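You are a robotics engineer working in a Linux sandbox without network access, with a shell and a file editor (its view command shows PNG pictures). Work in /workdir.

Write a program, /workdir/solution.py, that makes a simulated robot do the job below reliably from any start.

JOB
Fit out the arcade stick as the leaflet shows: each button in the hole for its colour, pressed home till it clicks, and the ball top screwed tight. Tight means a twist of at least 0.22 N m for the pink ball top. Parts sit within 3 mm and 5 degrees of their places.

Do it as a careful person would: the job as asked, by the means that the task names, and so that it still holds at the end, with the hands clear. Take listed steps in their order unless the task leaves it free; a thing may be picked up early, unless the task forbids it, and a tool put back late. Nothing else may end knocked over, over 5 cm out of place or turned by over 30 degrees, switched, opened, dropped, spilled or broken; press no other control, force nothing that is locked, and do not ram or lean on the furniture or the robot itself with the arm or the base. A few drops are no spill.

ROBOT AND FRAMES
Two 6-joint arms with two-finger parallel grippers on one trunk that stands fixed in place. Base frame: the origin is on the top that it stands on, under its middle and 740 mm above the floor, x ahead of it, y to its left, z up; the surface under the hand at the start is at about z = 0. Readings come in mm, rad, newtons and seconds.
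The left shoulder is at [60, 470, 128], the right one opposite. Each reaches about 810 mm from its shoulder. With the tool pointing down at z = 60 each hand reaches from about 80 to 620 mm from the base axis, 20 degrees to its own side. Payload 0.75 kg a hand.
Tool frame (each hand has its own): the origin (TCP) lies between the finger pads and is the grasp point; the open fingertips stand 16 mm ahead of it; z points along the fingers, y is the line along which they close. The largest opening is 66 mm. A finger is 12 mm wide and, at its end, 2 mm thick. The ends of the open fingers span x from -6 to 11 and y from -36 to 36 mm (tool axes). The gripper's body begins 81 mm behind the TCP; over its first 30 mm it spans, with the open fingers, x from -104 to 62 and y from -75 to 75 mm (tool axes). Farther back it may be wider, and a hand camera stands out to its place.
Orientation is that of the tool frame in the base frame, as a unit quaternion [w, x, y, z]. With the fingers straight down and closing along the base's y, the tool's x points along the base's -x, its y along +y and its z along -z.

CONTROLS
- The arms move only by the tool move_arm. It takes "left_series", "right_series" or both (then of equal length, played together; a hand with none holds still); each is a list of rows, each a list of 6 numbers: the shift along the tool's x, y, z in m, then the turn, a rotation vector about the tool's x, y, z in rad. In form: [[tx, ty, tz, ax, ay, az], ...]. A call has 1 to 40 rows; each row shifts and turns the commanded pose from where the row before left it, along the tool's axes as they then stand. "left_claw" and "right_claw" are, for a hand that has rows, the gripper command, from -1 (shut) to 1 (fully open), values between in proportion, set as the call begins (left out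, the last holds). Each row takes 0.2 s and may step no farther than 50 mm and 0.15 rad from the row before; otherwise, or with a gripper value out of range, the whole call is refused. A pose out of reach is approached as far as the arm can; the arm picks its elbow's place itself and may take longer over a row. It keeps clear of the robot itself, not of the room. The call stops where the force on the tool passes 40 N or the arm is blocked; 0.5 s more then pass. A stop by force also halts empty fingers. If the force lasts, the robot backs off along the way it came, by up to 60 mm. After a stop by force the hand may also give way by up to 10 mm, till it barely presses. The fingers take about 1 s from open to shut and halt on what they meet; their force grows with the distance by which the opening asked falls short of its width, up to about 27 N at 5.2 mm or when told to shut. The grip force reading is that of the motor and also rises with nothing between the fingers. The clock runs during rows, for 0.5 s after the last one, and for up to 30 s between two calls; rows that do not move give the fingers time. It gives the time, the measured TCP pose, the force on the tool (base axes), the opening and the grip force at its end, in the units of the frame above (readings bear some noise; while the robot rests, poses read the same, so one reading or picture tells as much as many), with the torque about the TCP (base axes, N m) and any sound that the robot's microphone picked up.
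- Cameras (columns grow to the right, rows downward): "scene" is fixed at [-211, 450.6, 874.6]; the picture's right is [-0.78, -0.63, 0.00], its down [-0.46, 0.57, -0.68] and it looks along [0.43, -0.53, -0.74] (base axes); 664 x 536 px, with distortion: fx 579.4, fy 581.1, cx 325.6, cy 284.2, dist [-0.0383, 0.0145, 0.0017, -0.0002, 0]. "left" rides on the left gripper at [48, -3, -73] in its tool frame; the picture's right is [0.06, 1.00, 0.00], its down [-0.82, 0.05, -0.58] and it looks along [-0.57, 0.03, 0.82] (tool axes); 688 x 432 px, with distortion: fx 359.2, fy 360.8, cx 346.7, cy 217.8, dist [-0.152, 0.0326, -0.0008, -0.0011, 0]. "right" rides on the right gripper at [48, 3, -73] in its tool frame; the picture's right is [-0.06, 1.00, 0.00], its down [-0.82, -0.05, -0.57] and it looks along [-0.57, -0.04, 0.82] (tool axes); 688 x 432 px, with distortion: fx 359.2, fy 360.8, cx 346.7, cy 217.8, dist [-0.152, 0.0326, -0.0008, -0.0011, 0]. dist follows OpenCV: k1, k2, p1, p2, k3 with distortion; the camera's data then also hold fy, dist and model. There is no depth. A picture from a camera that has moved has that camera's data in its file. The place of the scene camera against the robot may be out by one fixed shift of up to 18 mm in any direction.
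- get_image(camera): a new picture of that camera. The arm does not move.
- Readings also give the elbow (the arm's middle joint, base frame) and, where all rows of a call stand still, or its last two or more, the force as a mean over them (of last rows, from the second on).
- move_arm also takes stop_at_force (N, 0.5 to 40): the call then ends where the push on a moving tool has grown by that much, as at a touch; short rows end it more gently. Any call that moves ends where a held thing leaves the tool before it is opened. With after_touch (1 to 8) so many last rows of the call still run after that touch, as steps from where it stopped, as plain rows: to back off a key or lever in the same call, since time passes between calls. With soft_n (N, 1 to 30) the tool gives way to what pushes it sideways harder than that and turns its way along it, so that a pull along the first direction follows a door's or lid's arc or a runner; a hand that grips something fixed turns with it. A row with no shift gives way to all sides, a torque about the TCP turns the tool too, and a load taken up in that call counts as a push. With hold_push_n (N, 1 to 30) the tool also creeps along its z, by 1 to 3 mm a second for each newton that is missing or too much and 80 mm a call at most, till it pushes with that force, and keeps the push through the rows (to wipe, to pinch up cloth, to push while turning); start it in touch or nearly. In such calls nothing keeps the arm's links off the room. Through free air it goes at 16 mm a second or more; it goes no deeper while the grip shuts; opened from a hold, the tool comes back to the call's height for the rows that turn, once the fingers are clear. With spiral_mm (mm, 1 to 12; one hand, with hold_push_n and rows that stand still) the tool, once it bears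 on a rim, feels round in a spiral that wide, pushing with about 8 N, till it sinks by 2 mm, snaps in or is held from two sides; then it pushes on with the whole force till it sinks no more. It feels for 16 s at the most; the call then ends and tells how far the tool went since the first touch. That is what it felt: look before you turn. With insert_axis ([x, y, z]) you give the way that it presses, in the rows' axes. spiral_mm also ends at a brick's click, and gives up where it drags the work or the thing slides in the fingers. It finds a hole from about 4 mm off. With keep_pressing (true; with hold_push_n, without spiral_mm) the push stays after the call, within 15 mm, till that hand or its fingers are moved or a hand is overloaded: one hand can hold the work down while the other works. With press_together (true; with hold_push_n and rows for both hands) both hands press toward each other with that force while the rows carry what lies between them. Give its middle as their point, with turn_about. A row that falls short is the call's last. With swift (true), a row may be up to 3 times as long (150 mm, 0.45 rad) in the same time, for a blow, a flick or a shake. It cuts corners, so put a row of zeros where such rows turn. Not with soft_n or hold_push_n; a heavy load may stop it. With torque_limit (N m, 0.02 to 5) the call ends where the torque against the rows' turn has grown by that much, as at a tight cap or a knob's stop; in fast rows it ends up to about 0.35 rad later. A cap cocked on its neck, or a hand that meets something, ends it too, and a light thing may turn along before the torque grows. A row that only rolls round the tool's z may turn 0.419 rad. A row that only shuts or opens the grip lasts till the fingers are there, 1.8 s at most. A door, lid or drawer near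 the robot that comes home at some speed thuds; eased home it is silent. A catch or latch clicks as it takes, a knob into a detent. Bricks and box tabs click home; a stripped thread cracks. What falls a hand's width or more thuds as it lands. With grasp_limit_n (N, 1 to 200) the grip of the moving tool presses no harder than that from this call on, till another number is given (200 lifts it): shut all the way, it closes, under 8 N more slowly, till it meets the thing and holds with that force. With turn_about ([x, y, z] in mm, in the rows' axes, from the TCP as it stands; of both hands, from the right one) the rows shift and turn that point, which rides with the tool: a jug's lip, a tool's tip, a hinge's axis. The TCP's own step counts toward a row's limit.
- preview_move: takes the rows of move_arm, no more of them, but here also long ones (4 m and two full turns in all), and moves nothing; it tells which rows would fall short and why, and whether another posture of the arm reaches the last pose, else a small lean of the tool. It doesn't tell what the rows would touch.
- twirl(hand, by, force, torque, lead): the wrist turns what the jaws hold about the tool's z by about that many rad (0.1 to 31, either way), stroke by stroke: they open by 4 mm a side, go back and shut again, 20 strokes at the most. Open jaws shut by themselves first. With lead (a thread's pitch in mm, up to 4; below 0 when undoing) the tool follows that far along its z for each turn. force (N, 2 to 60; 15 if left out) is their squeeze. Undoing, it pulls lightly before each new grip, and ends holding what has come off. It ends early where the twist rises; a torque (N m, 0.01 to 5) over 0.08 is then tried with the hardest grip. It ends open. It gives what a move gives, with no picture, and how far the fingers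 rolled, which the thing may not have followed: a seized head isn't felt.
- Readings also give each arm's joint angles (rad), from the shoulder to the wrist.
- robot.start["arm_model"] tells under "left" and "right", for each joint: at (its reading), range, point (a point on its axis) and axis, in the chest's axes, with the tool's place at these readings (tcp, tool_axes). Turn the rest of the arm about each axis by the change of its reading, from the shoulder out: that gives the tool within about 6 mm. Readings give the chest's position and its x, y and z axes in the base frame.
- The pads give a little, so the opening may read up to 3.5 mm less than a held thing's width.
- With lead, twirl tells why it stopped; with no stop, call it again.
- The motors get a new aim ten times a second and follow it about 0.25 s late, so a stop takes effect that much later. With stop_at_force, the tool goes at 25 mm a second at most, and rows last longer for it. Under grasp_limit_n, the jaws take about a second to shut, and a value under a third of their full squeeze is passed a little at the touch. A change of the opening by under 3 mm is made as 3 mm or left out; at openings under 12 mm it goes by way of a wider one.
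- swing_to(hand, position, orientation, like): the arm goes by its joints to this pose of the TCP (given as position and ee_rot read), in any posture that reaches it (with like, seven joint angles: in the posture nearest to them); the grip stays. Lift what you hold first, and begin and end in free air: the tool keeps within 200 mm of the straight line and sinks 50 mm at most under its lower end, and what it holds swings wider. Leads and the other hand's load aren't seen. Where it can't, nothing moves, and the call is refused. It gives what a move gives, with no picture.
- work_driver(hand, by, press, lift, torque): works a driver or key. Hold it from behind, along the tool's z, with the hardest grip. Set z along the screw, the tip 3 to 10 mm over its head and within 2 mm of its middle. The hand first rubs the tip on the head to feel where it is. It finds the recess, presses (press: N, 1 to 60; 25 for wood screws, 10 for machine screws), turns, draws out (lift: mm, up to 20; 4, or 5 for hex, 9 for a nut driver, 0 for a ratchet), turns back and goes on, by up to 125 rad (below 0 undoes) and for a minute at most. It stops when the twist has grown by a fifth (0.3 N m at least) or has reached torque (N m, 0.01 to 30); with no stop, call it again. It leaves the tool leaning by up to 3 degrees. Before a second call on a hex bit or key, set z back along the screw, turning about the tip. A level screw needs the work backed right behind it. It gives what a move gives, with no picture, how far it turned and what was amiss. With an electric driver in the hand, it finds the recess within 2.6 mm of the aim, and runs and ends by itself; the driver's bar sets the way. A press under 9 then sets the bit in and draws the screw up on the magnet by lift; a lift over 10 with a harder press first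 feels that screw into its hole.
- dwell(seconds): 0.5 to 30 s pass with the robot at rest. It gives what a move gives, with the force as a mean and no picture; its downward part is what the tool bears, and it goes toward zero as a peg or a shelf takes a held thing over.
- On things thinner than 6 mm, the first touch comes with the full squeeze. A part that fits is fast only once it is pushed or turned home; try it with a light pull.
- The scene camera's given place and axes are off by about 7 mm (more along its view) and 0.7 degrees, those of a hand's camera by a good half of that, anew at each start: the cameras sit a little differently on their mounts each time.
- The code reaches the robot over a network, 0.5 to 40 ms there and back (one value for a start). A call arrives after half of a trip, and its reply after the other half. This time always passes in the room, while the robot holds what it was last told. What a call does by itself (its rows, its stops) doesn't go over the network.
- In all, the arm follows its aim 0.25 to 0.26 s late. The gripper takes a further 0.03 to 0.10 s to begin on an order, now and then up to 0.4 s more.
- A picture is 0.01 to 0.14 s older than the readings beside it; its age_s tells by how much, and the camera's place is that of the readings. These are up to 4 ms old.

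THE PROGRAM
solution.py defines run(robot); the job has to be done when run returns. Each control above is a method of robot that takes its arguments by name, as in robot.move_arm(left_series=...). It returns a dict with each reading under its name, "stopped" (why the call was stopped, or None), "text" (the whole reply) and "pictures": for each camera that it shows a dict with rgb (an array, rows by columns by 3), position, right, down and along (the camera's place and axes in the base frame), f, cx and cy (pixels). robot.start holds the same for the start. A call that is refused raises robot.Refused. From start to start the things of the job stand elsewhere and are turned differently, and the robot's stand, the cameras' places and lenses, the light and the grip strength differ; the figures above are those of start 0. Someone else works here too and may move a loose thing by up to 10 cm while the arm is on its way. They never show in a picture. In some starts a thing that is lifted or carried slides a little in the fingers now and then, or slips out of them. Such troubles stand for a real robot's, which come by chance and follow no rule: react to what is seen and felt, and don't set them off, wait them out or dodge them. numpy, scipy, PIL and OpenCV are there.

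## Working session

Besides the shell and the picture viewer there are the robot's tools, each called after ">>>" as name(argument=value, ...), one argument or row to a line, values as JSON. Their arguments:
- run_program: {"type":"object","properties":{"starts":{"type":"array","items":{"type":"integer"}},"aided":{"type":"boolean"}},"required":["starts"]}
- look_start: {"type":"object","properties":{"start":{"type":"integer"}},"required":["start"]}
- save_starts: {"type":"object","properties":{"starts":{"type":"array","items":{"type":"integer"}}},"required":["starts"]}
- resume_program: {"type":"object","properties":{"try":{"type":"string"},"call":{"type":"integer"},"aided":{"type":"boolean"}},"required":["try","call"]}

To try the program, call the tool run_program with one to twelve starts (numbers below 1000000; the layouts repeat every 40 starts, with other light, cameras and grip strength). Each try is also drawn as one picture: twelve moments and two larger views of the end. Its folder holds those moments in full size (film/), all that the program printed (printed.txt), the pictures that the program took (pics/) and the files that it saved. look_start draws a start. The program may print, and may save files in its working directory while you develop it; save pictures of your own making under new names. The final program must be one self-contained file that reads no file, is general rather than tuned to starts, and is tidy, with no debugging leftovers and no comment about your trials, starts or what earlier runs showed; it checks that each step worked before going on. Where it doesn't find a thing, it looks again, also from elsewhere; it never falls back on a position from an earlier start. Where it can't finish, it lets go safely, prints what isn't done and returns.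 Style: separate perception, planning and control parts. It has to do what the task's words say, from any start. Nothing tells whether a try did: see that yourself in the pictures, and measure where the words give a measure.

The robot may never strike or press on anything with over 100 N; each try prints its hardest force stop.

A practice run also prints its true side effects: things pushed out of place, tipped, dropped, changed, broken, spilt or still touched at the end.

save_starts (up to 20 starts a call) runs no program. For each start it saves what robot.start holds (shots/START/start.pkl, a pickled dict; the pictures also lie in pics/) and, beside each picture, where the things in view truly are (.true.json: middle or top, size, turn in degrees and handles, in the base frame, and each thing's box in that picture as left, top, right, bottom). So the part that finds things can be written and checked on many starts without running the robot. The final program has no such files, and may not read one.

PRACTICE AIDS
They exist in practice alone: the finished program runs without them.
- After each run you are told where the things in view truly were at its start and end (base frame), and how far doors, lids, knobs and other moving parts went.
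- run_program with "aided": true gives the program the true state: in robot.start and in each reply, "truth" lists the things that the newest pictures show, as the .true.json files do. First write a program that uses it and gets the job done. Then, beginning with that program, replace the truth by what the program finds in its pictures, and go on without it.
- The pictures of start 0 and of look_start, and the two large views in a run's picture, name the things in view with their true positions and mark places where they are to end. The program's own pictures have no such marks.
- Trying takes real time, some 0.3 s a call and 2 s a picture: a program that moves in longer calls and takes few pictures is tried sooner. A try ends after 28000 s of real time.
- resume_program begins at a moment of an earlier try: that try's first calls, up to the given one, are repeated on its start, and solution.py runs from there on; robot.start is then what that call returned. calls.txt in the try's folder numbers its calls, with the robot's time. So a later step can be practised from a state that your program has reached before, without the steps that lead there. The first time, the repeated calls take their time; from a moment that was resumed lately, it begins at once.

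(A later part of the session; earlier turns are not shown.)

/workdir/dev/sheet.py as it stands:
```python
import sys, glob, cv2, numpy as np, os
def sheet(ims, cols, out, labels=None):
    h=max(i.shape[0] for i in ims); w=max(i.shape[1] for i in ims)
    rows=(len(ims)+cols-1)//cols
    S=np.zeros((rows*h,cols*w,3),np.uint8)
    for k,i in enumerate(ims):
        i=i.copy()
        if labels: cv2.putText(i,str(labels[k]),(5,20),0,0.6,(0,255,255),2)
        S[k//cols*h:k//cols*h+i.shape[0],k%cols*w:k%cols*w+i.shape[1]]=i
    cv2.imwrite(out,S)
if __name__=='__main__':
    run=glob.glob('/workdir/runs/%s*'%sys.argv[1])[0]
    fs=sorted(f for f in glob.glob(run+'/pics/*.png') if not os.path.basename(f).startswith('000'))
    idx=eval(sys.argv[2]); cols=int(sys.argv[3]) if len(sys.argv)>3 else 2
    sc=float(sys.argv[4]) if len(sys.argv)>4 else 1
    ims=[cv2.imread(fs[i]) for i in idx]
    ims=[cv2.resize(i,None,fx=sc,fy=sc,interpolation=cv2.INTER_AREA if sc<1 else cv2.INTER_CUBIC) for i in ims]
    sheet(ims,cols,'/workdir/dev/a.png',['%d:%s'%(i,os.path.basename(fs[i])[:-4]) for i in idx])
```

```bash
cd /workdir; grep -n "ROUTE shaft" -A75 runs/033_start167/printed.txt | cut -c1-190 | head -110
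```

```text
139:[251 445s] ROUTE shaft sleeve None left 0.0 None
140-[254 455s] hover shaft sleeve [348.6 168.    6.2] q1.00 moved [-3.24  3.21  2.77]
141-[255 457s] down [-0.47  0.76  0.39]
142-[256 458s] gripped 11.9
143-[258 463s] carried in hand [ 4.3  -0.09 21.4 ] [ 4.79 -0.3 ] q 0.77 gap 11.9
144-[261 470s]   missed by [0.9  0.13 1.16]
145-[263 472s] line up [-0.19  0.42 -0.68] tilt 0.1 in hand [ 4.58 -0.08 20.48] [ 5.   -0.44] q 0.84 (150, 155)
146-[265 477s] sunk [ 0.03  0.74 -6.74] tilt 8.2 in hand [ 4.09 -0.01 25.64] [-3.37  0.03] q 0.93 (122, 127) [-2.   9.9  3.3]
147-[269 482s] fitted shaft sleeve q 0.77 colour 1.00 (array([-0.33,  0.48,  0.5 ]), np.float64(0.1))
148-[269 482s] ROUTE dust washer None left 0.0 None
149-[271 489s] hover dust washer [345.9 244.2  16.1] q1.00 moved [-1.18  2.76 -1.02]
150-[272 491s] down [-0.32 -0.58 -0.3 ]
151-[273 492s] gripped 36.6
152-[275 497s] carried in hand [ 4.02  0.09 12.95] [ 0.23 -0.34] q 0.99 gap 36.6
153-[279 503s] line up [0.31 0.34 0.42] tilt 0.2 in hand [ 4.04  0.09 12.97] [ 0.41 -0.52] q 0.97 (155, 157)
154-[283 508s] line up [-0.71  0.09  2.54] tilt 0.6 in hand [ 4.17  0.05 12.41] [-0.58 -0.21] q 0.97 (126, 130)
155-[285 511s] line up [-0.04 -0.7   1.24] tilt 0.3 in hand [ 4.21  0.06 12.33] [-0.77 -0.51] q 0.97 (125, 127)
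156-[287 516s] sunk [ 0.28 -3.14 -0.68] tilt 5.8 in hand [ 4.44  0.04 12.37] [-7.33 -0.49] q 0.93 (121, 124) [ 0.2 -3.1  9.8]
157-[290 520s] line up [-0.18 -0.44 -0.26] tilt 0.9 in hand [ 4.49  0.1  12.3 ] [-8.18 -0.82] q 0.99 (130, 132)
158-[292 526s] sunk [-0.05  0.09 -4.28] tilt 0.8 in hand [ 4.48  0.04 12.39] [-7.8 -0.8] q 0.84 (119, 121) [ 2.2 -9.4 -1.5]
159-[296 530s] fitted dust washer q 0.83 colour 0.88 (array([ 0.8 , -0.25, -0.71]), np.float64(0.1))
160-[296 530s] ROUTE ball top None left 0.0 None
161-[298 538s] hover ball top [300.5 253.2   6.4] q0.93 moved [-44.75 -63.37   1.53]
162-[300 543s] hover ball top [300.1 255.5   6.1] q1.00 moved [-0.39  2.33 -0.33]
163-[301 545s] down [-0.19 -0.92  0.41]
164-[302 546s] gripped 33.0
165-[304 551s] carried in hand [ 0.37 -0.1  20.14] [0.02 0.1 ] q 0.80 gap 33.0
166-[308 557s] line up [-0.51 -0.92  1.31] tilt 0.3 in hand [ 0.21  0.15 20.89] [0.02 0.1 ] q 0.84 (162, 166)
167-[310 559s] line up [0.83 0.14 2.54] tilt 0.1 in hand [ 0.16  0.16 20.96] [0.02 0.1 ] q 0.93 (168, 171)
168-[312 562s] line up [-0.42 -0.48  0.86] tilt 0.1 in hand [ 0.16  0.16 20.94] [0.02 0.1 ] q 0.87 (160, 166)
169-[314 566s] sunk [-0.84 -2.38  0.36] tilt 0.7 in hand [ 0.1   0.22 21.27] [0.02 0.1 ] q 0.96 (120, 120) [-0.7 -4.1 11. ]
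170-[317 571s] line up [ 0.24 -0.13  0.5 ] tilt 0.3 in hand [ 0.14  0.19 21.01] [0.02 0.1 ] q 0.87 (169, 172)
171-[319 575s] sunk [ 0.44 -1.72  0.36] tilt 0.9 in hand [ 0.1   0.22 21.26] [0.02 0.1 ] q 0.96 (125, 125) [ 1.  -5.3 13.9]
172-[322 580s] line up [ 0.25 -0.18  0.26] tilt 0.1 in hand [ 0.15  0.17 20.98] [0.02 0.1 ] q 0.89 (169, 173)
173-[324 584s] sunk [ 0.12 -0.6   0.35] tilt 0.7 in hand [ 0.1   0.2  21.24] [0.02 0.1 ] q 0.96 (133, 134) [ 1.2 -3.2 11.1]
174-[327 589s] line up [-0.02 -0.17 -0.76] tilt 0.2 in hand [ 0.18  0.16 20.94] [0.02 0.1 ] q 0.96 (169, 172)
175-[329 593s] sunk [-0.34 -1.46  0.37] tilt 0.8 in hand [ 0.12  0.21 21.18] [0.02 0.1 ] q 0.96 (143, 145) [ 0.8 -4.6 12.7]
176-Trouble: the ball top does not go in
177-[332 599s] carried in hand [ 0.01  0.22 21.22] [0.02 0.1 ] q 1.00 gap 33.0
178-[334 603s] set down [-0.16 -0.44  0.37]
179-[336 606s] ROUTE ball top None left 0.0 None
180-[338 607s] hover ball top [192.2  29.4  54.9] q1.00 moved [-0.77 -0.15  0.85]
181-[339 610s] down [ 0.24  1.27 -0.74]
182-[340 611s] gripped 33.0
183-[342 615s] carried in hand [ 0.08  0.04 22.37] [-0.14  0.11] q 0.87 gap 33.0
184-[346 620s] line up [ 0.78 -0.43 -0.74] tilt 0.3 in hand [ 0.02  0.24 22.77] [-0.14  0.12] q 0.93 (165, 171)
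185-[348 624s] sunk [ 0.38 -2.85  0.43] tilt 0.8 in hand [-0.03  0.3  22.92] [-0.15  0.11] q 0.87 (142, 143) [-0.1 -1.7 12.7]
186-[351 629s] line up [ 0.17 -0.78  1.29] tilt 0.1 in hand [ 0.01  0.23 22.78] [-0.14  0.11] q 0.98 (170, 176)
187-[353 633s] sunk [-0.58 -1.98  0.28] tilt 0.8 in hand [-0.07  0.24 23.1 ] [-0.15  0.11] q 1.00 (120, 121) [-0.3 -1.8 11.9]
188-[355 638s]   missed by [-0.33  1.03 -0.37]
189-[357 640s] line up [ 0.43 -1.16  1.04] tilt 0.3 in hand [ 0.03  0.2  22.72] [-0.14  0.11] q 0.98 (168, 174)
190-[359 643s] line up [-0.34 -0.06  0.22] tilt 0.1 in hand [-0.03  0.25 22.84] [-0.14  0.11] q 0.96 (169, 173)
191-[361 647s] sunk [-0.15 -1.03  0.3 ] tilt 0.6 in hand [-0.08  0.24 23.08] [-0.14  0.12] q 0.98 (128, 128) [ 0.4 -2.5 11.8]
192-[364 652s] line up [-0.4  -0.64  0.44] tilt 0.2 in hand [-0.    0.25 22.79] [-0.14  0.12] q 0.98 (169, 175)
193-[366 656s] sunk [-0.46 -1.77  0.25] tilt 0.9 in hand [-0.08  0.25 23.09] [-0.14  0.12] q 1.00 (122, 122) [-1.  -3.7 12.9]
194-Trouble: the ball top does not go in
195-[369 662s] carried in hand [-0.14  0.27 22.99] [-0.15  0.12] q 0.98 gap 33.0
196-[371 666s] set down [-0.16 -0.1   0.58]
197-[373 669s] ROUTE ball top None left 0.0 None
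198-[375 670s] hover ball top [192.1  30.   54.8] q1.00 moved [-0.94  0.17  0.82]
199-[376 673s] down [-1.07  0.82 -0.17]
200-[377 674s] gripped 33.0
201-[379 677s] carried in hand [ 0.71 -0.16 20.28] [-0.09  0.24] q 0.77 gap 33.0
202-[383 684s] line up [ 0.71 -0.66  0.29] tilt 0.3 in hand [ 0.43  0.16 21.31] [-0.09  0.24] q 0.93 (166, 171)
203-[385 688s] sunk [-0.39 -3.58  0.35] tilt 0.7 in hand [ 0.38  0.2  21.61] [-0.09  0.24] q 0.93 (115, 115) [ 0.7 -5.9 15.9]
204-[387 693s]   missed by [ 0.32 -1.49  0.58]
205-[389 694s] line up [-0.41  0.02  0.76] tilt 0.3 in hand [ 0.39  0.18 21.4 ] [-0.09  0.24] q 0.95 (167, 172)
206-[391 699s] sunk [-0.81 -0.75  0.34] tilt 0.6 in hand [ 0.35  0.19 21.67] [-0.09  0.24] q 0.98 (125, 125) [-0.4 -0.3 10.9]
207-[394 704s] line up [-0.5   0.24  1.89] tilt 0.4 in hand [ 0.39  0.14 21.34] [-0.09  0.24] q 0.95 (169, 172)
208-[396 708s] sunk [-0.33 -0.45  0.55] tilt 0.5 in hand [ 0.39  0.07 21.51] [-0.08  0.24] q 0.95 (112, 112) [-0.8  4.4  6.6]
209-[399 713s] line up [-0.1   0.04  1.61] tilt 0.3 in hand [ 0.4   0.17 21.35] [-0.08  0.24] q 0.86 (164, 170)
210-[401 717s] sunk [ 1.19 -1.66  0.31] tilt 0.6 in hand [ 0.37  0.21 21.65] [-0.08  0.24] q 1.00 (115, 115) [ 1.2 -6.1 15. ]
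211-Trouble: the ball top does not go in
212-[404 724s] carried in hand [ 0.25  0.19 21.61] [-0.09  0.24] q 1.00 gap 33.0
213-[406 728s] set down [ 0.94 -0.25  0.54]
214-[408 731s] ROUTE ball top None left 0.0 None
```

```bash
cd /workdir && python3 dev/sm.py 033 | cut -c1-170 | grep -v "^\[.*tighten" | awk '/== 033_start167/{s=1} /== 033_start168/{s=0} !s'; cat dev/src/b_kit.py
```

```text
== 033_start157
[265 480s] sunk [-0.07 -0.23 -2.9 ] tilt 0.7 in hand [ 5.96 0.02 24.63] [-7.93 -0.18] q 1.00 (220, 220) [ 3.4 -11.2 0.2] <shaft sleeve None left 1>
[290 524s] SURPRISE [ 0.02 -0.02] 1.7427043301033076 <dust washer None left 0.>
Done 
== 033_start160
[43 85s] press 17 [0.36 0.8 1.54] [-0.4 -0.2 15.5] 1 <small white button 0 lef>
Trouble: the small orange button is not where it was 
[125 244s] << stopped in row 14 (right hand): the held thing left the tool; the commanded pose is now the measured one <red button 3 right 0.0 N>
Trouble: the right arm was stopped: stopped in row 14 (right hand): the held thing left the tool; the commanded pose is now the measured one 
[125 244s] SLIPPED at [278.55 -38.29 78.85] <red button 3 right 0.0 N>
[132 253s] press 17 [-1.14 -0.45 -0.57] [ 0.1 2.3 18.5] 1 <red button 3 right 0.0 N>
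Done 
== 033_start161
Trouble: the small white button is not where it was 
[93 184s] carried in hand [ 7.67 -0.15 28.22] [-18.88 0.32] q 0.93 gap 25.8 <small white button 2 rig>
[324 572s] sunk [ 2.24 0.19 -0.36] tilt 0.4 in hand [ 0.32 0.02 22.53] [-0.15 0.03] q 0.89 (177, 178) [-3.3 6.5 1.7] <ball top None left 0.0 N>
Done 
== 033_start162
Done 
== 033_start163
Trouble: the small orange button is not where it was 
Done 
== 033_start164
[159 288s] sunk [-0.32 -0.46 -2.64] tilt 0.4 in hand [ 6.98 -0.32 30.31] [-10.26 0.85] q 1.00 (127, 135) [4.3 9.3 0. ] <blue button 6 right 10.0>
[169 302s] press 17 [-1.54 -1.19 0.54] [ 1.6 3.9 19.8] 1 <blue button 6 right 10.0>
[223 399s] sunk [ 0.78 0.14 -1.03] tilt 0.3 in hand [ 6.42 -0.03 28.83] [-10.39 0.14] q 1.00 (150, 163) [6.9 9.9 0.6] <red button 9 right 10.0 >
[228 406s] sunk [-0.43 -0.18 -2.95] tilt 0.2 in hand [ 6.51 -0.04 28.79] [-10.43 0.14] q 1.00 (145, 163) [ 4.4 9. -0.1] <red button 9 right 10.0 >
[282 507s] sunk [ 1.28 -1.31 -1.09] tilt 2.5 in hand [ 3.4 0.05 27.24] [-2.85 -0.17] q 1.00 (124, 125) [ 2.9 3.9 15.9] <shaft sleeve None right >
Done 
== 033_start165
Done 
== 033_start166
[27 61s] carried in hand [ 2.77 0.12 32.96] [-4.73 0.25] q 0.80 gap 26.0 <small white button 0 lef>
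Done 
== 033_start168
[264 485s] sunk [-0.19 0.15 -2.56] tilt 1.0 in hand [ 6.38 0.16 25.78] [-10.3 -0.47] q 1.00 (166, 167) [ 5.8 -10.3 0.3] <shaft sleeve None left 1>
Done 
== 033_start169
[61 125s] carried in hand [ 2.72 -0.04 27.64] [-8.93 0.07] q 0.92 gap 25.9 <small orange button 1 ri>
[69 138s] sunk [ 0.03 -0.45 -2.49] tilt 1.5 in hand [ 3.77 0.1 27.33] [-11.24 -0.32] q 0.86 (228, 229) [1.2 1. 2.6] <small orange button 1 ri>
[357 652s] sunk [-0.66 -0.99 0.23] tilt 6.3 in hand [-0.4 -0.32 15.71] [-7.46 1.52] q 0.91 (106, 109) [-3.8 -6.8 2.5] <dust washer None right 0>
Done 
== 033_start170
[80 155s] carried in hand [ 4.47 0.63 30.59] [-2.05 -1.44] q 0.78 gap 25.8 <small white button 2 lef>
[209 385s] hover blue button [ 364.1 -437.3 1.2] q0.96 moved [ -7.3 -53.56 0.96] <blue button 8 right 0.0 >
Trouble: the fingers did not get down beside the shaft sleeve 
[279 512s] carried in hand [ 7.64 -0. 22.29] [-21.02 -0.24] q 0.89 gap 11.4 <shaft sleeve None right >
[288 527s] sunk [-0.49 -0.47 -2.77] tilt 0.2 in hand [ 7.91 -0.07 22.12] [-20.91 0. ] q 0.96 (169, 170) [5.4 5.5 1.9] <shaft sleeve None right >
Done 
# =====================================================================================
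# The kit
# =====================================================================================

# The case's frame lies in the middle of its panel: x from the lever to the buttons, y to the back.
PANEL_HEIGHT = 54.0
PANEL_HALF = np.array([129.0, 95.0])
CASE_HALF = np.array([140.0, 96.0])
HOLES = np.array([[25, 66, 11.85], [62, 66, 11.85], [99, 66, 11.85],
                  [-12, -4, 14.85], [25, 9, 14.85], [62, 9, 14.85], [99, 2, 14.85],
                  [-12, -44, 14.85], [25, -31, 14.85], [62, -31, 14.85], [99, -38, 14.85]])
HOLE_PLACES = HOLES * [1, 1, 0]
SHAFT = np.array([-85.0, -8.0, 0.0])
RING_RADIUS = 37.3
STRIPES = (-68.5, -75.4, -81.8)
TRAY_HEIGHT = 4.0
PEG_HEIGHT = 16.0  # the washer waits on a peg
BUTTON_DEPTH = 20.0  # of a seated button's foot under the panel


@dataclass(eq=False)
class Shape:
    """A turned part. Its frame lies in the middle of its foot, with z along its axis."""
    profile: np.ndarray  # radius and height, from the foot's middle round to the top's middle
    rim: float  # the height of the widest circle that shows from above
    grip: tuple = ()  # the height at which it is gripped, and x and z of that point in the tool frame
    marks: tuple = ()  # radius and height of circles on top that are dark within
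    dome: float = np.inf  # above this height its outline does not show clearly

    @property
    def radius(self):
        return self.profile[:, 0].max()

    @property
    def height(self):
        return self.profile[-1, 1]


def button_shape(body, flange, plunger):
    profile = [(0, 0), (body - 1, 0), (body, 1.8), (body, 22), (flange, 22), (flange, 22.1), (flange - 1.5, 23.5),
               (plunger, 23.5), (plunger, 25.8), (0.75 * plunger, 27.2), (0, 28)]
    return Shape(np.array(profile), 22.0, (21.5, 3.0, 10.0), ((plunger + 0.7, 23.5),), 23.7)


def ball_shape(radius, middle):
    latitude = np.linspace(-np.arcsin(middle / radius), np.pi / 2, 14)
    outline = np.c_[radius * np.cos(latitude), middle + radius * np.sin(latitude)]
    return Shape(np.vstack([(0, 0), outline]), middle, (middle, 0.0, 7.0))


LARGE_BUTTON = button_shape(14.8, 16.7, 12.35)
SMALL_BUTTON = button_shape(11.75, 13.65, 9.25)
SLEEVE = Shape(np.array([(0, 0), (6.4, 0), (6.4, 25), (0, 25)]), 25.0, (18.0, 3.0, 9.0), ((4.6, 25.0),))
WASHER = Shape(np.array([(0, 0), (17, 0), (19, 2), (0, 2.0)]), 2.0, (1.0, 3.3, 13.0), ((7.0, 2.0),))
BALL = ball_shape(17.55, 15.5)
BARE_SHAFT = Shape(np.array([(0, 0), (4.5, 0), (4.5, 24), (3, 25), (3, 35), (0, 35.0)]), 24.0)


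@dataclass(eq=False)
class Kind:
    name: str
    shape: Shape
    hue: tuple  # the ranges of its colour: hue in degrees, saturation and brightness from 0 to 1
    saturation: tuple = (0.2, 1.0)
    brightness: tuple = (0.15, 1.0)
    share: float = 0.48  # at least this share of its picture has that colour
    outline: float = 0.72  # at least this share of its outline shows
    glares: bool = False  # it has a flat top that a lamp can turn white


RED = Kind("red button", LARGE_BUTTON, (-14, 16))
YELLOW = Kind("yellow button", LARGE_BUTTON, (36, 75), (0.15, 1.0))
GREEN = Kind("green button", LARGE_BUTTON, (105, 160), (0.25, 1.0))
BLUE = Kind("blue button", LARGE_BUTTON, (205, 235), (0.3, 1.0))
WHITE = Kind("small white button", SMALL_BUTTON, (0, 360), (0.0, 0.22), (0.4, 1.0), share=0.65, outline=0.62)
ORANGE = Kind("small orange button", SMALL_BUTTON, (5, 42), (0.25, 1.0))
SHAFT_SLEEVE = Kind("shaft sleeve", SLEEVE, (0, 360), (0.0, 1.0), (0.0, 0.25), share=0.25)
DUST_WASHER = Kind("dust washer", WASHER, (-100, -10), (0.05, 1.0), share=0.4, outline=0.8, glares=True)
BALL_TOP = Kind("ball top", BALL, (-60, -12), (0.15, 1.0), share=0.35)
KINDS = (RED, YELLOW, GREEN, BLUE, WHITE, ORANGE, SHAFT_SLEEVE, DUST_WASHER, BALL_TOP)

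# The leaflet's steps in their order: each part with its hole, or None for the shaft.
LEAFLET = ((WHITE, 0), (ORANGE, 1), (WHITE, 2), (RED, 3), (YELLOW, 4), (GREEN, 5), (BLUE, 6), (YELLOW, 7), (BLUE, 8),
           (RED, 9), (GREEN, 10), (SHAFT_SLEEVE, None), (DUST_WASHER, None), (BALL_TOP, None))


def beside_holes(points):
    """How far points in the case's frame lie from the rim of the nearest hole."""
    return (np.linalg.norm(points[..., None, :2] - HOLES[:, :2], axis=-1) - HOLES[:, 2]).min(axis=-1)


def entry_of(hole):
    """Where a part's foot enters its hole or goes onto the shaft, in the case's frame."""
    return SHAFT + BARE_SHAFT.height * UP if hole is None else HOLE_PLACES[hole]


def seat_of(kind, hole):
    """Where a part's foot ends, in the case's frame."""
    if hole is None:
        return SHAFT + SLEEVE.height * (kind is BALL_TOP) * UP
    return HOLE_PLACES[hole] - BUTTON_DEPTH * UP
```

```bash
cd /workdir && python3 dev/viz.py 033_start167 "[298,300,312,314,324,338]" 3 "(190,500,20,280,1.5)"; grep -E "sunk" runs/033_start167/printed.txt | tail -48 | cut -c1-45 | paste - - - - | cut -c1-200; sed -n '/^\[11[5-9]/,/^\[135/p' runs/033_start160/printed.txt | cut -c1-200
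```

```text
[314 566s] sunk [-0.84 -2.38  0.36] tilt 0.7 	[319 575s] sunk [ 0.44 -1.72  0.36] tilt 0.9 	[324 584s] sunk [ 0.12 -0.6   0.35] tilt 0.7 	[329 593s] sunk [-0.34 -1.46  0.37] tilt 0.8 
[348 624s] sunk [ 0.38 -2.85  0.43] tilt 0.8 	[353 633s] sunk [-0.58 -1.98  0.28] tilt 0.8 	[361 647s] sunk [-0.15 -1.03  0.3 ] tilt 0.6 	[366 656s] sunk [-0.46 -1.77  0.25] tilt 0.9 
[385 688s] sunk [-0.39 -3.58  0.35] tilt 0.7 	[391 699s] sunk [-0.81 -0.75  0.34] tilt 0.6 	[396 708s] sunk [-0.33 -0.45  0.55] tilt 0.5 	[401 717s] sunk [ 1.19 -1.66  0.31] tilt 0.6 
[420 749s] sunk [-0.44 -1.14  0.29] tilt 0.5 	[426 760s] sunk [-0.57 -1.37  0.27] tilt 0.4 	[431 769s] sunk [-0.04 -1.24  0.36] tilt 0.4 	[436 778s] sunk [ 0.01 -1.69  0.31] tilt 0.4 
[456 812s] sunk [ 0.14 -0.69  0.49] tilt 0.9 	[461 821s] sunk [ 0.44 -1.61  0.59] tilt 0.3 	[466 830s] sunk [ 0.15 -0.75  0.53] tilt 0.8 	[472 841s] sunk [-1.06 -2.19  0.32] tilt 0.7 
[491 872s] sunk [-0.74 -1.77  0.26] tilt 1.0 	[496 881s] sunk [ 0.42 -1.24  0.3 ] tilt 0.5 	[501 890s] sunk [-1.02 -1.49  0.3 ] tilt 0.8 	[506 900s] sunk [-0.31 -1.24  0.34] tilt 0.4 
[525 931s] sunk [-1.86 -1.62  0.17] tilt 0.5 	[530 940s] sunk [ 0.04 -2.39  0.28] tilt 0.4 	[535 950s] sunk [ 0.68 -1.65  0.33] tilt 0.5 	[540 959s] sunk [ 0.6  -0.54  0.23] tilt 0.7 
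[561 994s] sunk [-0.5  -1.55  0.41] tilt 0.8 	[566 1004s] sunk [-0.33 -1.92  0.35] tilt 0.6	[571 1013s] sunk [ 0.5  -0.02  0.42] tilt 1.2	[578 1024s] sunk [-0.9   0.34  0.48] tilt 0.7
[598 1057s] sunk [-0.14 -2.4   0.31] tilt 0.6	[604 1068s] sunk [-0.16 -1.8   0.32] tilt 1.1	[609 1077s] sunk [ 0.65 -1.31  0.36] tilt 0.5	[614 1086s] sunk [-0.15 -1.11  0.3 ] tilt 0.4
[633 1117s] sunk [-0.93 -1.47  0.26] tilt 0.6	[638 1126s] sunk [ 1.37 -1.54  0.26] tilt 0.6	[646 1140s] sunk [ 0.36 -0.56  0.33] tilt 0.6	[651 1149s] sunk [-0.09 -1.36  0.26] tilt 0.6
[670 1180s] sunk [-1.12 -3.27  0.28] tilt 0.9	[675 1189s] sunk [-0.02 -1.74  0.48] tilt 0.9	[682 1201s] sunk [ 0.46 -0.41  0.36] tilt 0.7	[688 1212s] sunk [-0.27 -1.49  0.29] tilt 0.7
[707 1244s] sunk [-1.04 -3.37  0.33] tilt 0.9	[713 1255s] sunk [ 1.31 -0.17  0.38] tilt 0.5	[720 1266s] sunk [-0.57 -1.61  0.42] tilt 0.8	[726 1278s] sunk [-0.56 -0.4   0.34] tilt 0.9
[115 223s] hover red button [ 220.6 -356.1    4.3] q0.87 moved [0.67 2.65 0.43]
[116 226s] down [-1.37  0.66 -0.76]
[117 228s] again [-0.48 -0.74  0.14]
[118 229s] gripped 31.6
[120 234s] carried in hand [ 3.23  0.   30.56] [-0.01 -0.2 ] q 0.87 gap 31.6
[124 240s] line up [ 0.34  0.74 -0.56] tilt 0.4 in hand [ 3.26  0.11 30.41] [ 0.04 -0.48] q 0.89 (175, 192)
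[125 244s]    << stopped in row 14 (right hand): the held thing left the tool; the commanded pose is now the measured one
Trouble: the right arm was stopped: stopped in row 14 (right hand): the held thing left the tool; the commanded pose is now the measured one
[125 244s] SLIPPED at [278.55 -38.29  78.85]
[128 246s] fitted red button q 0.87 colour 1.00 (array([0.17, 0.24, 1.35]), np.float64(0.0))
[130 250s] over button [0.2  0.89 7.86]
[131 251s] press 12 [-0.82 -0.75  0.46] [ 0.8  2.6 13.1] 0
[132 253s]    << heard: snap
[132 253s] press 17 [-1.14 -0.45 -0.57] [ 0.1  2.3 18.5] 1
[133 254s] ROUTE yellow button 4 right 0.0 None
[135 261s] hover yellow button [ 294.9 -432.4    4.1] q0.88 moved [-2.31 -0.76  0.76]
```

View /workdir/dev/a.png

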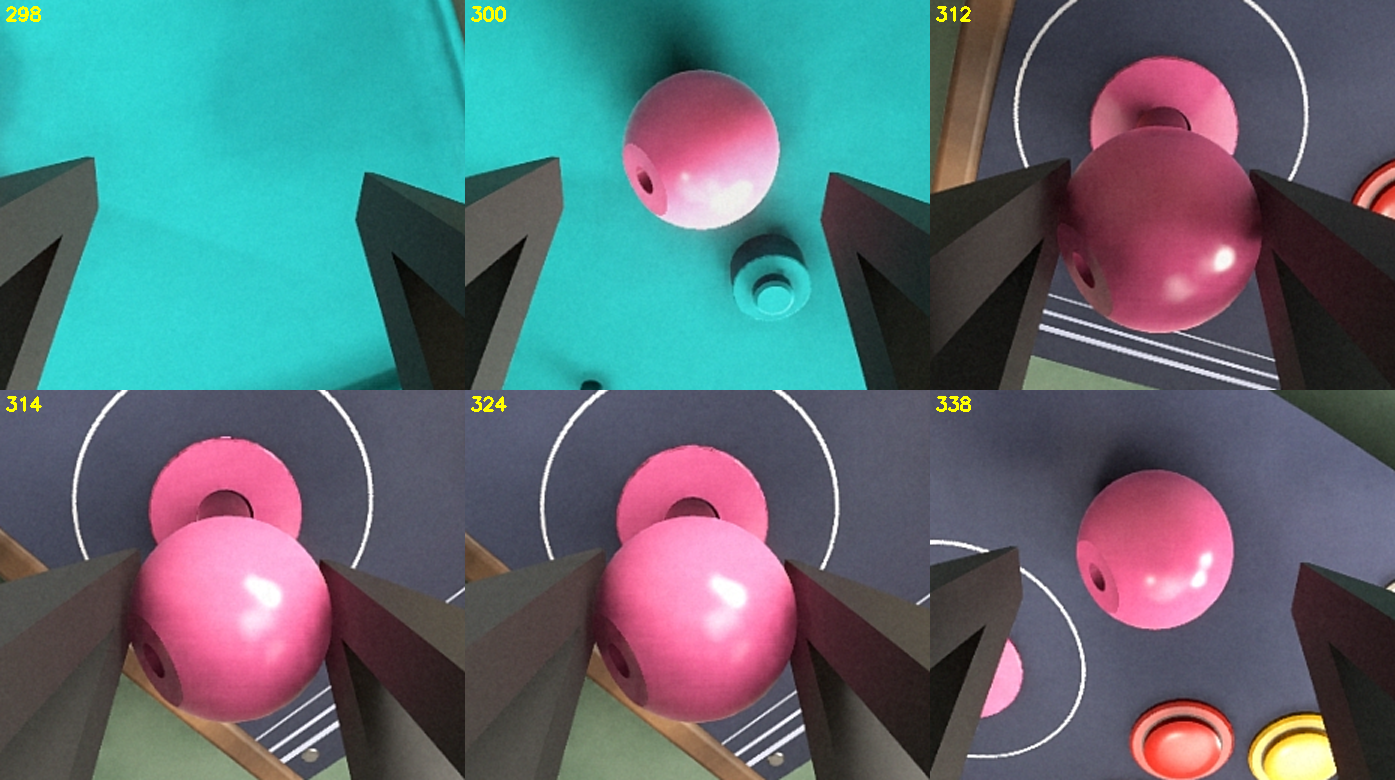

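```bash
cd /workdir && cp -r dev/src dev/src_033 && cat dev/src/c_vision.py dev/src/d_parts.py
```

```text
# =====================================================================================
# Perception
# =====================================================================================

# Where each hand's camera is meant to sit on its tool.
MOUNT = {"left": pose(rot(np.radians([-28.05, -26.42, 83.62])), [47.62, -2.88, -72.27]),
         "right": pose(rot(np.radians([-26.88, -28.51, 90.21])), [47.73, 2.89, -72.64])}

# Corners of a finger's outline in the tool frame, y from its inner face.
FINGER_FAR_ROOT = np.array([-27.36, 7.11, -54.5])
FINGER_FAR_TIP = np.array([-1.55, -0.10, 16.15])
FINGER_NEAR_TIP = np.array([8.10, -0.07, 16.05])
FINGER_OUTER_TIP = np.array([8.06, 2.50, 16.05])
FINGER_OUTER_ROOT = np.array([19.67, 26.05, -40.2])


class Picture:
    """One camera picture with its lens model. The tint is the colour that grey has in it."""

    def __init__(self, data, tint=np.ones(3)):
        self.rgb = np.minimum(data["rgb"] * (tint.max() / tint), 255)
        self.height, self.width = self.rgb.shape[:2]
        self.focal = np.array([data["f"], data.get("fy", data["f"])], float)
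        self.centre = np.array([data["cx"], data["cy"]], float)
        self.dist = np.array(data.get("dist", np.zeros(5)), float)
        axes = np.array([data["right"], data["down"], data["along"]]).T
        self.read_pose = pose(Rotation.from_matrix(axes).as_matrix(), data["position"])
        self.smooth = cv2.GaussianBlur(self.rgb.astype(np.float32), (0, 0), 0.7)
        self.grey = self.smooth.mean(axis=2)
        self.blueness = self.smooth[..., 2] - self.smooth[..., :2].mean(axis=2)

    @cached_property
    def edge_field(self):
        """Per pixel a complex number: its angle is twice that of the edge's normal, its size at most 1."""
        tone = cv2.GaussianBlur(np.sqrt(self.smooth + 4), (0, 0), 0.9)
        slope = cv2.Sobel(tone, -1, 1, 0, scale=1 / 8) + 1j * cv2.Sobel(tone, -1, 0, 1, scale=1 / 8)
        field = (slope ** 2).mean(axis=2)
        return field / (np.abs(field) + 0.12 ** 2)

    def project(self, points):
        """Pixels of points that are given in the camera's frame."""
        depth = np.maximum(points[..., 2], 1.0)
        x, y = points[..., 0] / depth, points[..., 1] / depth
        r = np.minimum(x * x + y * y, 2.5)
        k1, k2, p1, p2 = self.dist[:4]
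        k = 1 + k1 * r + k2 * r * r
        u = x * k + 2 * p1 * x * y + p2 * (r + 2 * x * x)
        v = y * k + p1 * (r + 2 * y * y) + 2 * p2 * x * y
        return np.stack([u, v], axis=-1) * self.focal + self.centre

    def shows(self, pixels, margin=2.0):
        return ((pixels[..., 0] > margin) & (pixels[..., 0] < self.width - 1 - margin)
                & (pixels[..., 1] > margin) & (pixels[..., 1] < self.height - 1 - margin))

    def lookup(self, plane, pixels):
        """The plane's values at the nearest pixels."""
        i = np.clip(np.round(pixels), 0, [self.width - 1, self.height - 1]).astype(int)
        return plane[i[..., 1], i[..., 0]]

    def blank(self):
        return np.zeros((self.height, self.width), np.uint8)


def sample(plane, pixels):
    return map_coordinates(plane, [pixels[..., 1], pixels[..., 0]], order=1, mode="nearest")


def grown(mask, by):
    return cv2.dilate(mask.astype(np.uint8), np.ones((2 * by + 1, 2 * by + 1), np.uint8)) > 0


def scan_lines(pixels, normals, reach):
    """Offsets, a quarter pixel apart, and the pixels at them across an outline."""
    offsets = np.arange(-reach - 2, reach + 2.01, 0.25)
    return offsets[8:-8], pixels[:, None] + normals[:, None] * offsets[None, :, None]


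def step_of(values):
    return values[:, 12:-4] - values[:, 4:-12]


def ridge_of(values):
    return values[:, 8:-8] - 0.5 * (values[:, 16:] + values[:, :-16])


def peak_of(response, offsets):
    """Offset and height of each row's peak; the height is 0 where it lies at the row's end."""
    best, height = response.argmax(axis=1), response.max(axis=1)
    near = np.abs(np.arange(len(offsets))[None] - best[:, None]) <= 6
    weight = np.clip(response - 0.6 * height[:, None], 0, None) * near
    inner = (best > 0) & (best < len(offsets) - 1)
    return weight @ offsets / np.maximum(weight.sum(axis=1), 1e-9), height * inner


@dataclass
class Edges:
    """Points of a model's outline with the pixels where the picture shows them."""
    points: np.ndarray
    pixels: np.ndarray
    normals: np.ndarray
    sought: int

    @staticmethod
    def joined(some):
        return Edges(*(np.vstack([getattr(e, name) for e in some]) for name in ("points", "pixels", "normals")),
                     sum(e.sought for e in some))

    def misfit(self, picture, to_camera):
        return ((picture.project(carry(to_camera, self.points)) - self.pixels) * self.normals).sum(axis=1)


def outline_in(picture, to_camera, points, tangents):
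    """Pixels and picture normals of model points, and which of them lie in the picture."""
    seen = carry(to_camera, points)
    pixels = picture.project(seen)
    along = unit(picture.project(carry(to_camera, points + 0.01 * tangents)) - pixels)
    inside = picture.shows(pixels, 4) & (unit(seen)[:, 2] > 0.55)
    return pixels, np.c_[along[:, 1], -along[:, 0]], inside


def fit_to_edges(picture, place, find_edges, start, covariance, reaches, guess=None, noise=0.5):
    """Fit the numbers x, known as start +- covariance, so that the model at place(x) lies on its edges.

    Returns x, its covariance, the number of edge points that agree and the number looked for.
    """
    x, prior = np.array(start if guess is None else guess, float), np.linalg.inv(covariance)
    information, agreeing, sought = prior, 0, 0
    nudges = 1e-5 * np.eye(6)
    for reach in reaches:
        edges = find_edges(place(x), reach)
        if len(edges.points) < 6:
            return np.array(start, float), covariance, 0, edges.sought
        back = inverse(place(x))
        H = np.array([six(back @ place(x + d)) for d in 1e-5 * np.eye(len(x))]).T / 1e-5
        for _ in range(4):
            T = place(x)
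            misfit = edges.misfit(picture, T)
            J = np.array([edges.misfit(picture, T @ small_pose(d)) - misfit for d in nudges]).T / 1e-5 @ H
            weight = 1 / (1 + (misfit / max(0.5, reach / 4)) ** 2) / max(noise, reach / 4) ** 2
            information = prior + J.T @ (J * weight[:, None])
            x = x - np.linalg.solve(information, J.T @ (weight * misfit) + prior @ (x - start))
        agreeing, sought = int((np.abs(edges.misfit(picture, place(x))) < 1.0).sum()), edges.sought
    return x, np.linalg.inv(information), agreeing, sought


# ---- the robot's own fingers --------------------------------------------------------


def finger_outline(gap):
    """Points and tangents of the straight edges of both fingers, in the tool frame."""
    lines = ((FINGER_OUTER_TIP, FINGER_OUTER_ROOT, 18), (FINGER_FAR_TIP, FINGER_NEAR_TIP, 8),
             (FINGER_FAR_ROOT, FINGER_FAR_TIP, 18))
    points, tangents = [], []
    for side in (1, -1):
        for a, b, count in lines:
            share = np.linspace(0.12, 0.88, count)[:, None]
            points.append((a + share * (b - a) + [0, gap / 2, 0]) * [1, side, 1])
            tangents.append(np.tile(unit(b - a) * [side, 1, side], (count, 1)))
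    return np.vstack(points), np.vstack(tangents)


def finger_edges(picture, gap, to_camera, reach):
    points, tangents = finger_outline(gap)
    pixels, normals, inside = outline_in(picture, to_camera, points, tangents)
    offsets, lines = scan_lines(pixels, normals, reach)
    offset, height = peak_of(step_of(sample(picture.grey, lines)), offsets)
    ok = inside & (height > 12)
    return Edges(points[ok], (pixels + offset[:, None] * normals)[ok], normals[ok], int(inside.sum()))


def rough_mount_shift(picture, hand, gap):
    """Search widely for the shift of the camera on its mount that puts the fingers where they show."""
    points, tangents = finger_outline(gap)
    to_camera = inverse(MOUNT[hand])
    normals = outline_in(picture, to_camera, points, tangents)[1]
    across = np.arange(-10, 10.1, 0.8)
    grid = np.stack(np.meshgrid(across, across, np.arange(-16, 16.1, 2.0)), axis=-1).reshape(-1, 3)
    pixels = picture.project(carry(to_camera, points)[None] - grid[:, None])
    shade = np.log(picture.grey + 10)
    contrast = sample(shade, pixels + 3 * normals) - sample(shade, pixels - 3 * normals)
    return MOUNT[hand][:3, :3] @ grid[np.clip(contrast, -0.6, 0.6).sum(axis=1).argmax()]


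def finger_mask(picture, gap, to_camera, margin=5):
    """The pixels that the fingers and their carriages may cover."""
    mask = picture.blank()
    corners = np.array([FINGER_FAR_ROOT, FINGER_FAR_TIP, FINGER_NEAR_TIP, FINGER_OUTER_TIP, FINGER_OUTER_ROOT])
    for side in (1, -1):
        c = (corners + [0, gap / 2, 0]) * [1, side, 1]
        line = picture.project(carry(to_camera, np.vstack([np.linspace(a, b, 10) for a, b in zip(c, c[1:])])))
        edge, below = picture.width / 2 + side * picture.width, 2 * picture.height
        knuckle = line[-1, 1] - (0 if gap > 50 else 35)
        rest = [[line[-1, 0], knuckle], [edge, knuckle], [edge, below], [line[0, 0], below]]
        cv2.fillPoly(mask, [np.vstack([line, rest]).round().astype(np.int32)], 1)
    return grown(mask, margin)


def finger_tint(picture, gap, to_camera):
    """The colour that the grey fingers have in a picture."""
    inside = ~grown(~finger_mask(picture, gap, to_camera, 0), 8)
    inside[int(0.7 * picture.height):] = False
    colours = picture.smooth[inside]
    return colours[colours.max(axis=1) < 2 * np.median(colours) + 20].mean(axis=0) + 6


# ---- the parts ----------------------------------------------------------------------


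def contour(shape, eye, count=56):
    """The outline and marks of a shape as seen from eye, in the shape's frame.

    Returns points, their tangents, and which of them lie on marks.
    """
    profile, ring = shape.profile, circle(count)
    face = unit(np.diff(profile, axis=0) @ [[0, -1], [1, 0]])
    lift = face[:, 1] * (eye[2] - profile[:-1, 1]) - face[:, 0] * profile[:-1, 0]
    facing = np.outer(face[:, 0], ring @ eye) + lift[:, None] > 0
    rows = []
    for k in range(1, len(profile) - 1):
        if face[k - 1, 0] * face[k, 1] > face[k - 1, 1] * face[k, 0]:
            rows += [(profile[k, 0] * a + profile[k, 1] * UP, [a[1], -a[0], 0], False)
                     for a in ring[facing[k - 1] != facing[k]]]
    for k in np.flatnonzero(np.abs(lift) < face[:, 0] * norm(eye[:2])):
        spread, side = np.arccos(-lift[k] / (face[k, 0] * norm(eye[:2]))), profile[k + 1] - profile[k]
        stations = int(norm(side) / 2.5)
        for a in (bearing(np.arctan2(eye[1], eye[0]) + way * spread) for way in (-1, 1)):
            for radius, height in profile[k] + (np.arange(stations)[:, None] + 0.5) / max(stations, 1) * side:
                rows.append((radius * a + height * UP, unit(side[0] * a + side[1] * UP), False))
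    for radius, height in shape.marks:
        rows += [(radius * a + height * UP, [a[1], -a[0], 0], True) for a in ring[::2]]
    points, tangents, marked = (np.array(column) for column in zip(*rows))
    reach = np.arange(1.0, 45.0)
    ray = points[:, None] + unit(eye - points)[:, None] * reach[:, None]
    width = np.interp(ray[..., 2], profile[:, 1] + 1e-6 * np.arange(len(profile)), profile[:, 0], 0, 0)
    clear = (np.hypot(ray[..., 0], ray[..., 1]) > width - 0.25).all(axis=1) & (points[:, 2] < shape.dome)
    return points[clear], tangents[clear], marked[clear]


def part_edges(picture, shape, hidden, to_camera, reach, above=-1.0, count=56):
    """The shape's edges in the picture, of its points that lie higher than above."""
    points, tangents, marked = contour(shape, inverse(to_camera)[:3, 3], count)
    pixels, normals, inside = outline_in(picture, to_camera, points, tangents)
    inside &= ~picture.lookup(hidden, pixels) & (points[:, 2] > above)
    offsets, lines = scan_lines(pixels, normals, reach)
    values = np.array([sample(picture.smooth[..., k], lines) for k in range(3)])
    steps = np.array([step_of(v) for v in values]) / np.sqrt(values.mean(axis=(0, 2)) + 4)[:, None]
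    shade = steps.mean(axis=0)
    change = np.sqrt(shade ** 2 + 3 * ((steps - shade) ** 2).mean(axis=0))
    response = np.where(marked[:, None], shade, change)
    offset, height = peak_of(response * (1 - 0.35 * (offsets / reach) ** 2), offsets)
    ok = inside & (height > 0.45)
    return Edges(points[ok], (pixels + offset[:, None] * normals)[ok], normals[ok], int(inside.sum()))


def silhouette(picture, shape, to_camera, above=0.0, margin=1.5):
    """The pixels that a shape may cover, from the height above upwards."""
    rings = [circle(20) * (radius + margin) + max(height, above) * UP for radius, height in shape.profile]
    seen = carry(to_camera, np.vstack(rings))
    mask = picture.blank()
    if unit(seen)[:, 2].max() > 0.55:
        cv2.fillConvexPoly(mask, cv2.convexHull(picture.project(seen).round().astype(np.int32)), 1)
    return mask > 0


def fit_part(picture, shape, hidden, guess, spread, reaches, above=-1.0):
    """Fit a part, guessed in the camera's frame, that may shift and tilt about its grip by the five spreads.

    Returns its pose and the share of its outline that agrees with the picture.
    """
    pivot = pose(None, shape.grip[0] * UP)

    def place(x):
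        return guess @ pivot @ small_pose(np.r_[x, 0]) @ inverse(pivot)

    x, _, agreeing, sought = fit_to_edges(picture, place, lambda T, r: part_edges(picture, shape, hidden, T, r, above),
                                          np.zeros(5), np.diag(spread) ** 2, reaches)
    return place(x), agreeing / max(sought, 36)


def has_colour(kind, rgb):
    hue, saturation, brightness = cv2.cvtColor(np.float32(rgb).reshape(1, -1, 3) / 255, cv2.COLOR_RGB2HSV)[0].T
    glare = kind.glares & (saturation < 0.17) & (brightness > 0.8)
    return glare | (((hue - kind.hue[0]) % 360 <= kind.hue[1] - kind.hue[0])
                    & (saturation >= kind.saturation[0]) & (saturation <= kind.saturation[1])
                    & (brightness >= kind.brightness[0]) & (brightness <= kind.brightness[1]))


def colours_round(picture, to_camera, middles, radius):
    """The colours at eight points of a level circle round each of these points."""
    return picture.lookup(picture.smooth, picture.project(carry(to_camera, middles[:, None] + radius * circle(8))))


def colour_shares(picture, kind, to_camera, middles):
    """The share of a circle round each of these points, on top of a part there, that has the kind's colour."""
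    colours = colours_round(picture, to_camera, middles, 0.58 * kind.shape.radius)
    return has_colour(kind, colours).reshape(-1, 8).mean(axis=1)


def colour_is_right(picture, kind, hidden, to_camera):
    """Whether a part with this pose has the kind's colour.

    The washer and the ball top differ in their middles. White is common, so a white part has to be well in sight.
    """
    covered = silhouette(picture, kind.shape, to_camera, margin=-1.5)
    colours = picture.smooth[covered & ~hidden]
    if len(colours) < 30 or has_colour(kind, colours).mean() < kind.share:
        return False
    core, ring = (colours_round(picture, to_camera, kind.shape.rim * UP[None], share * kind.shape.radius)[0]
                  for share in (0.18, 0.58))
    if kind is DUST_WASHER:
        return np.median(np.linalg.norm(core - ring, axis=1)) > 35
    if kind is BALL_TOP:
        return has_colour(kind, core).mean() >= 0.5
    if kind is WHITE:
        return has_colour(ORANGE, colours).mean() < 0.1 and len(colours) > 0.8 * covered.sum()
    return True


def rim_scores(picture, shape, hidden, to_camera, middles):
    """How well a circle of the shape's size round each of these points follows the picture's edges."""
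    seen, ring = carry(to_camera, middles), circle(24) * shape.radius
    if shape is BALL:
        across = unit(np.cross(seen, [0, 1, 0]))
        offsets = ring[:, :1] * across[:, None] + ring[:, 1:2] * np.cross(unit(seen), across)[:, None]
    else:
        offsets = ring @ to_camera[:3, :3].T
    pixels = picture.project(seen[:, None] + offsets)
    tangent = unit(np.roll(pixels, 1, axis=1) - np.roll(pixels, -1, axis=1)) @ [1, 1j]
    shown = picture.shows(pixels) & ~picture.lookup(hidden, pixels)
    agreement = -(picture.lookup(picture.edge_field, pixels) * np.conj(tangent) ** 2).real
    return (agreement * shown).sum(axis=1) / np.maximum(shown.sum(axis=1), 18)


@dataclass(eq=False)
class Part:
    """A loose part, with its pose in the base frame."""
    kind: Kind
    pose: np.ndarray
    quality: float = 0.0

    @property
    def foot(self):
        return self.pose[:3, 3]

    @property
    def middle(self):
        return carry(self.pose, self.kind.shape.height / 2 * UP)

    def overlaps(self, other):
        return norm((self.middle - other.middle)[:2]) < 0.7 * (self.kind.shape.radius + other.kind.shape.radius)
    def __repr__(self): return "%s %s q%.2f" % (self.kind.name, self.foot.round(1), self.quality) #DEV


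def find_standing(picture, camera, hidden, kind, feet):
    """The parts of a kind that stand upright at about one of these places."""
    shape, to_camera, found = kind.shape, inverse(camera), []
    middles = feet + shape.rim * UP
    seen = carry(to_camera, middles)
    pixels = picture.project(seen)
    middles = middles[picture.shows(pixels) & (unit(seen)[:, 2] > 0.6) & ~picture.lookup(hidden, pixels)]
    if len(middles):
        middles = middles[colour_shares(picture, kind, to_camera, middles) > 0.4]
    scores = rim_scores(picture, shape, hidden, to_camera, middles) if len(middles) else np.zeros(0)
    for _ in range(5):
        if not (scores > 0.35).any():
            break
        middle = middles[scores.argmax()]
        score = scores.max() #DEV
        scores = np.where(np.linalg.norm((middles - middle)[:, :2], axis=1) < 1.5 * shape.radius, 0, scores)
        guess = to_camera @ pose(None, middle - shape.rim * UP)
        fitted, quality = fit_part(picture, shape, hidden, guess, (3, 3, 1.5, 0.01, 0.01), (4, 3, 2, 2))
        TRIED.append((kind.name, (camera @ fitted)[:3, 3], score, quality, colour_is_right(picture, kind, hidden, fitted))) #DEV
        if quality > kind.outline and colour_is_right(picture, kind, hidden, fitted):
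            found.append(Part(kind, camera @ fitted, quality))
    return found

TRIED = [] #DEV
```

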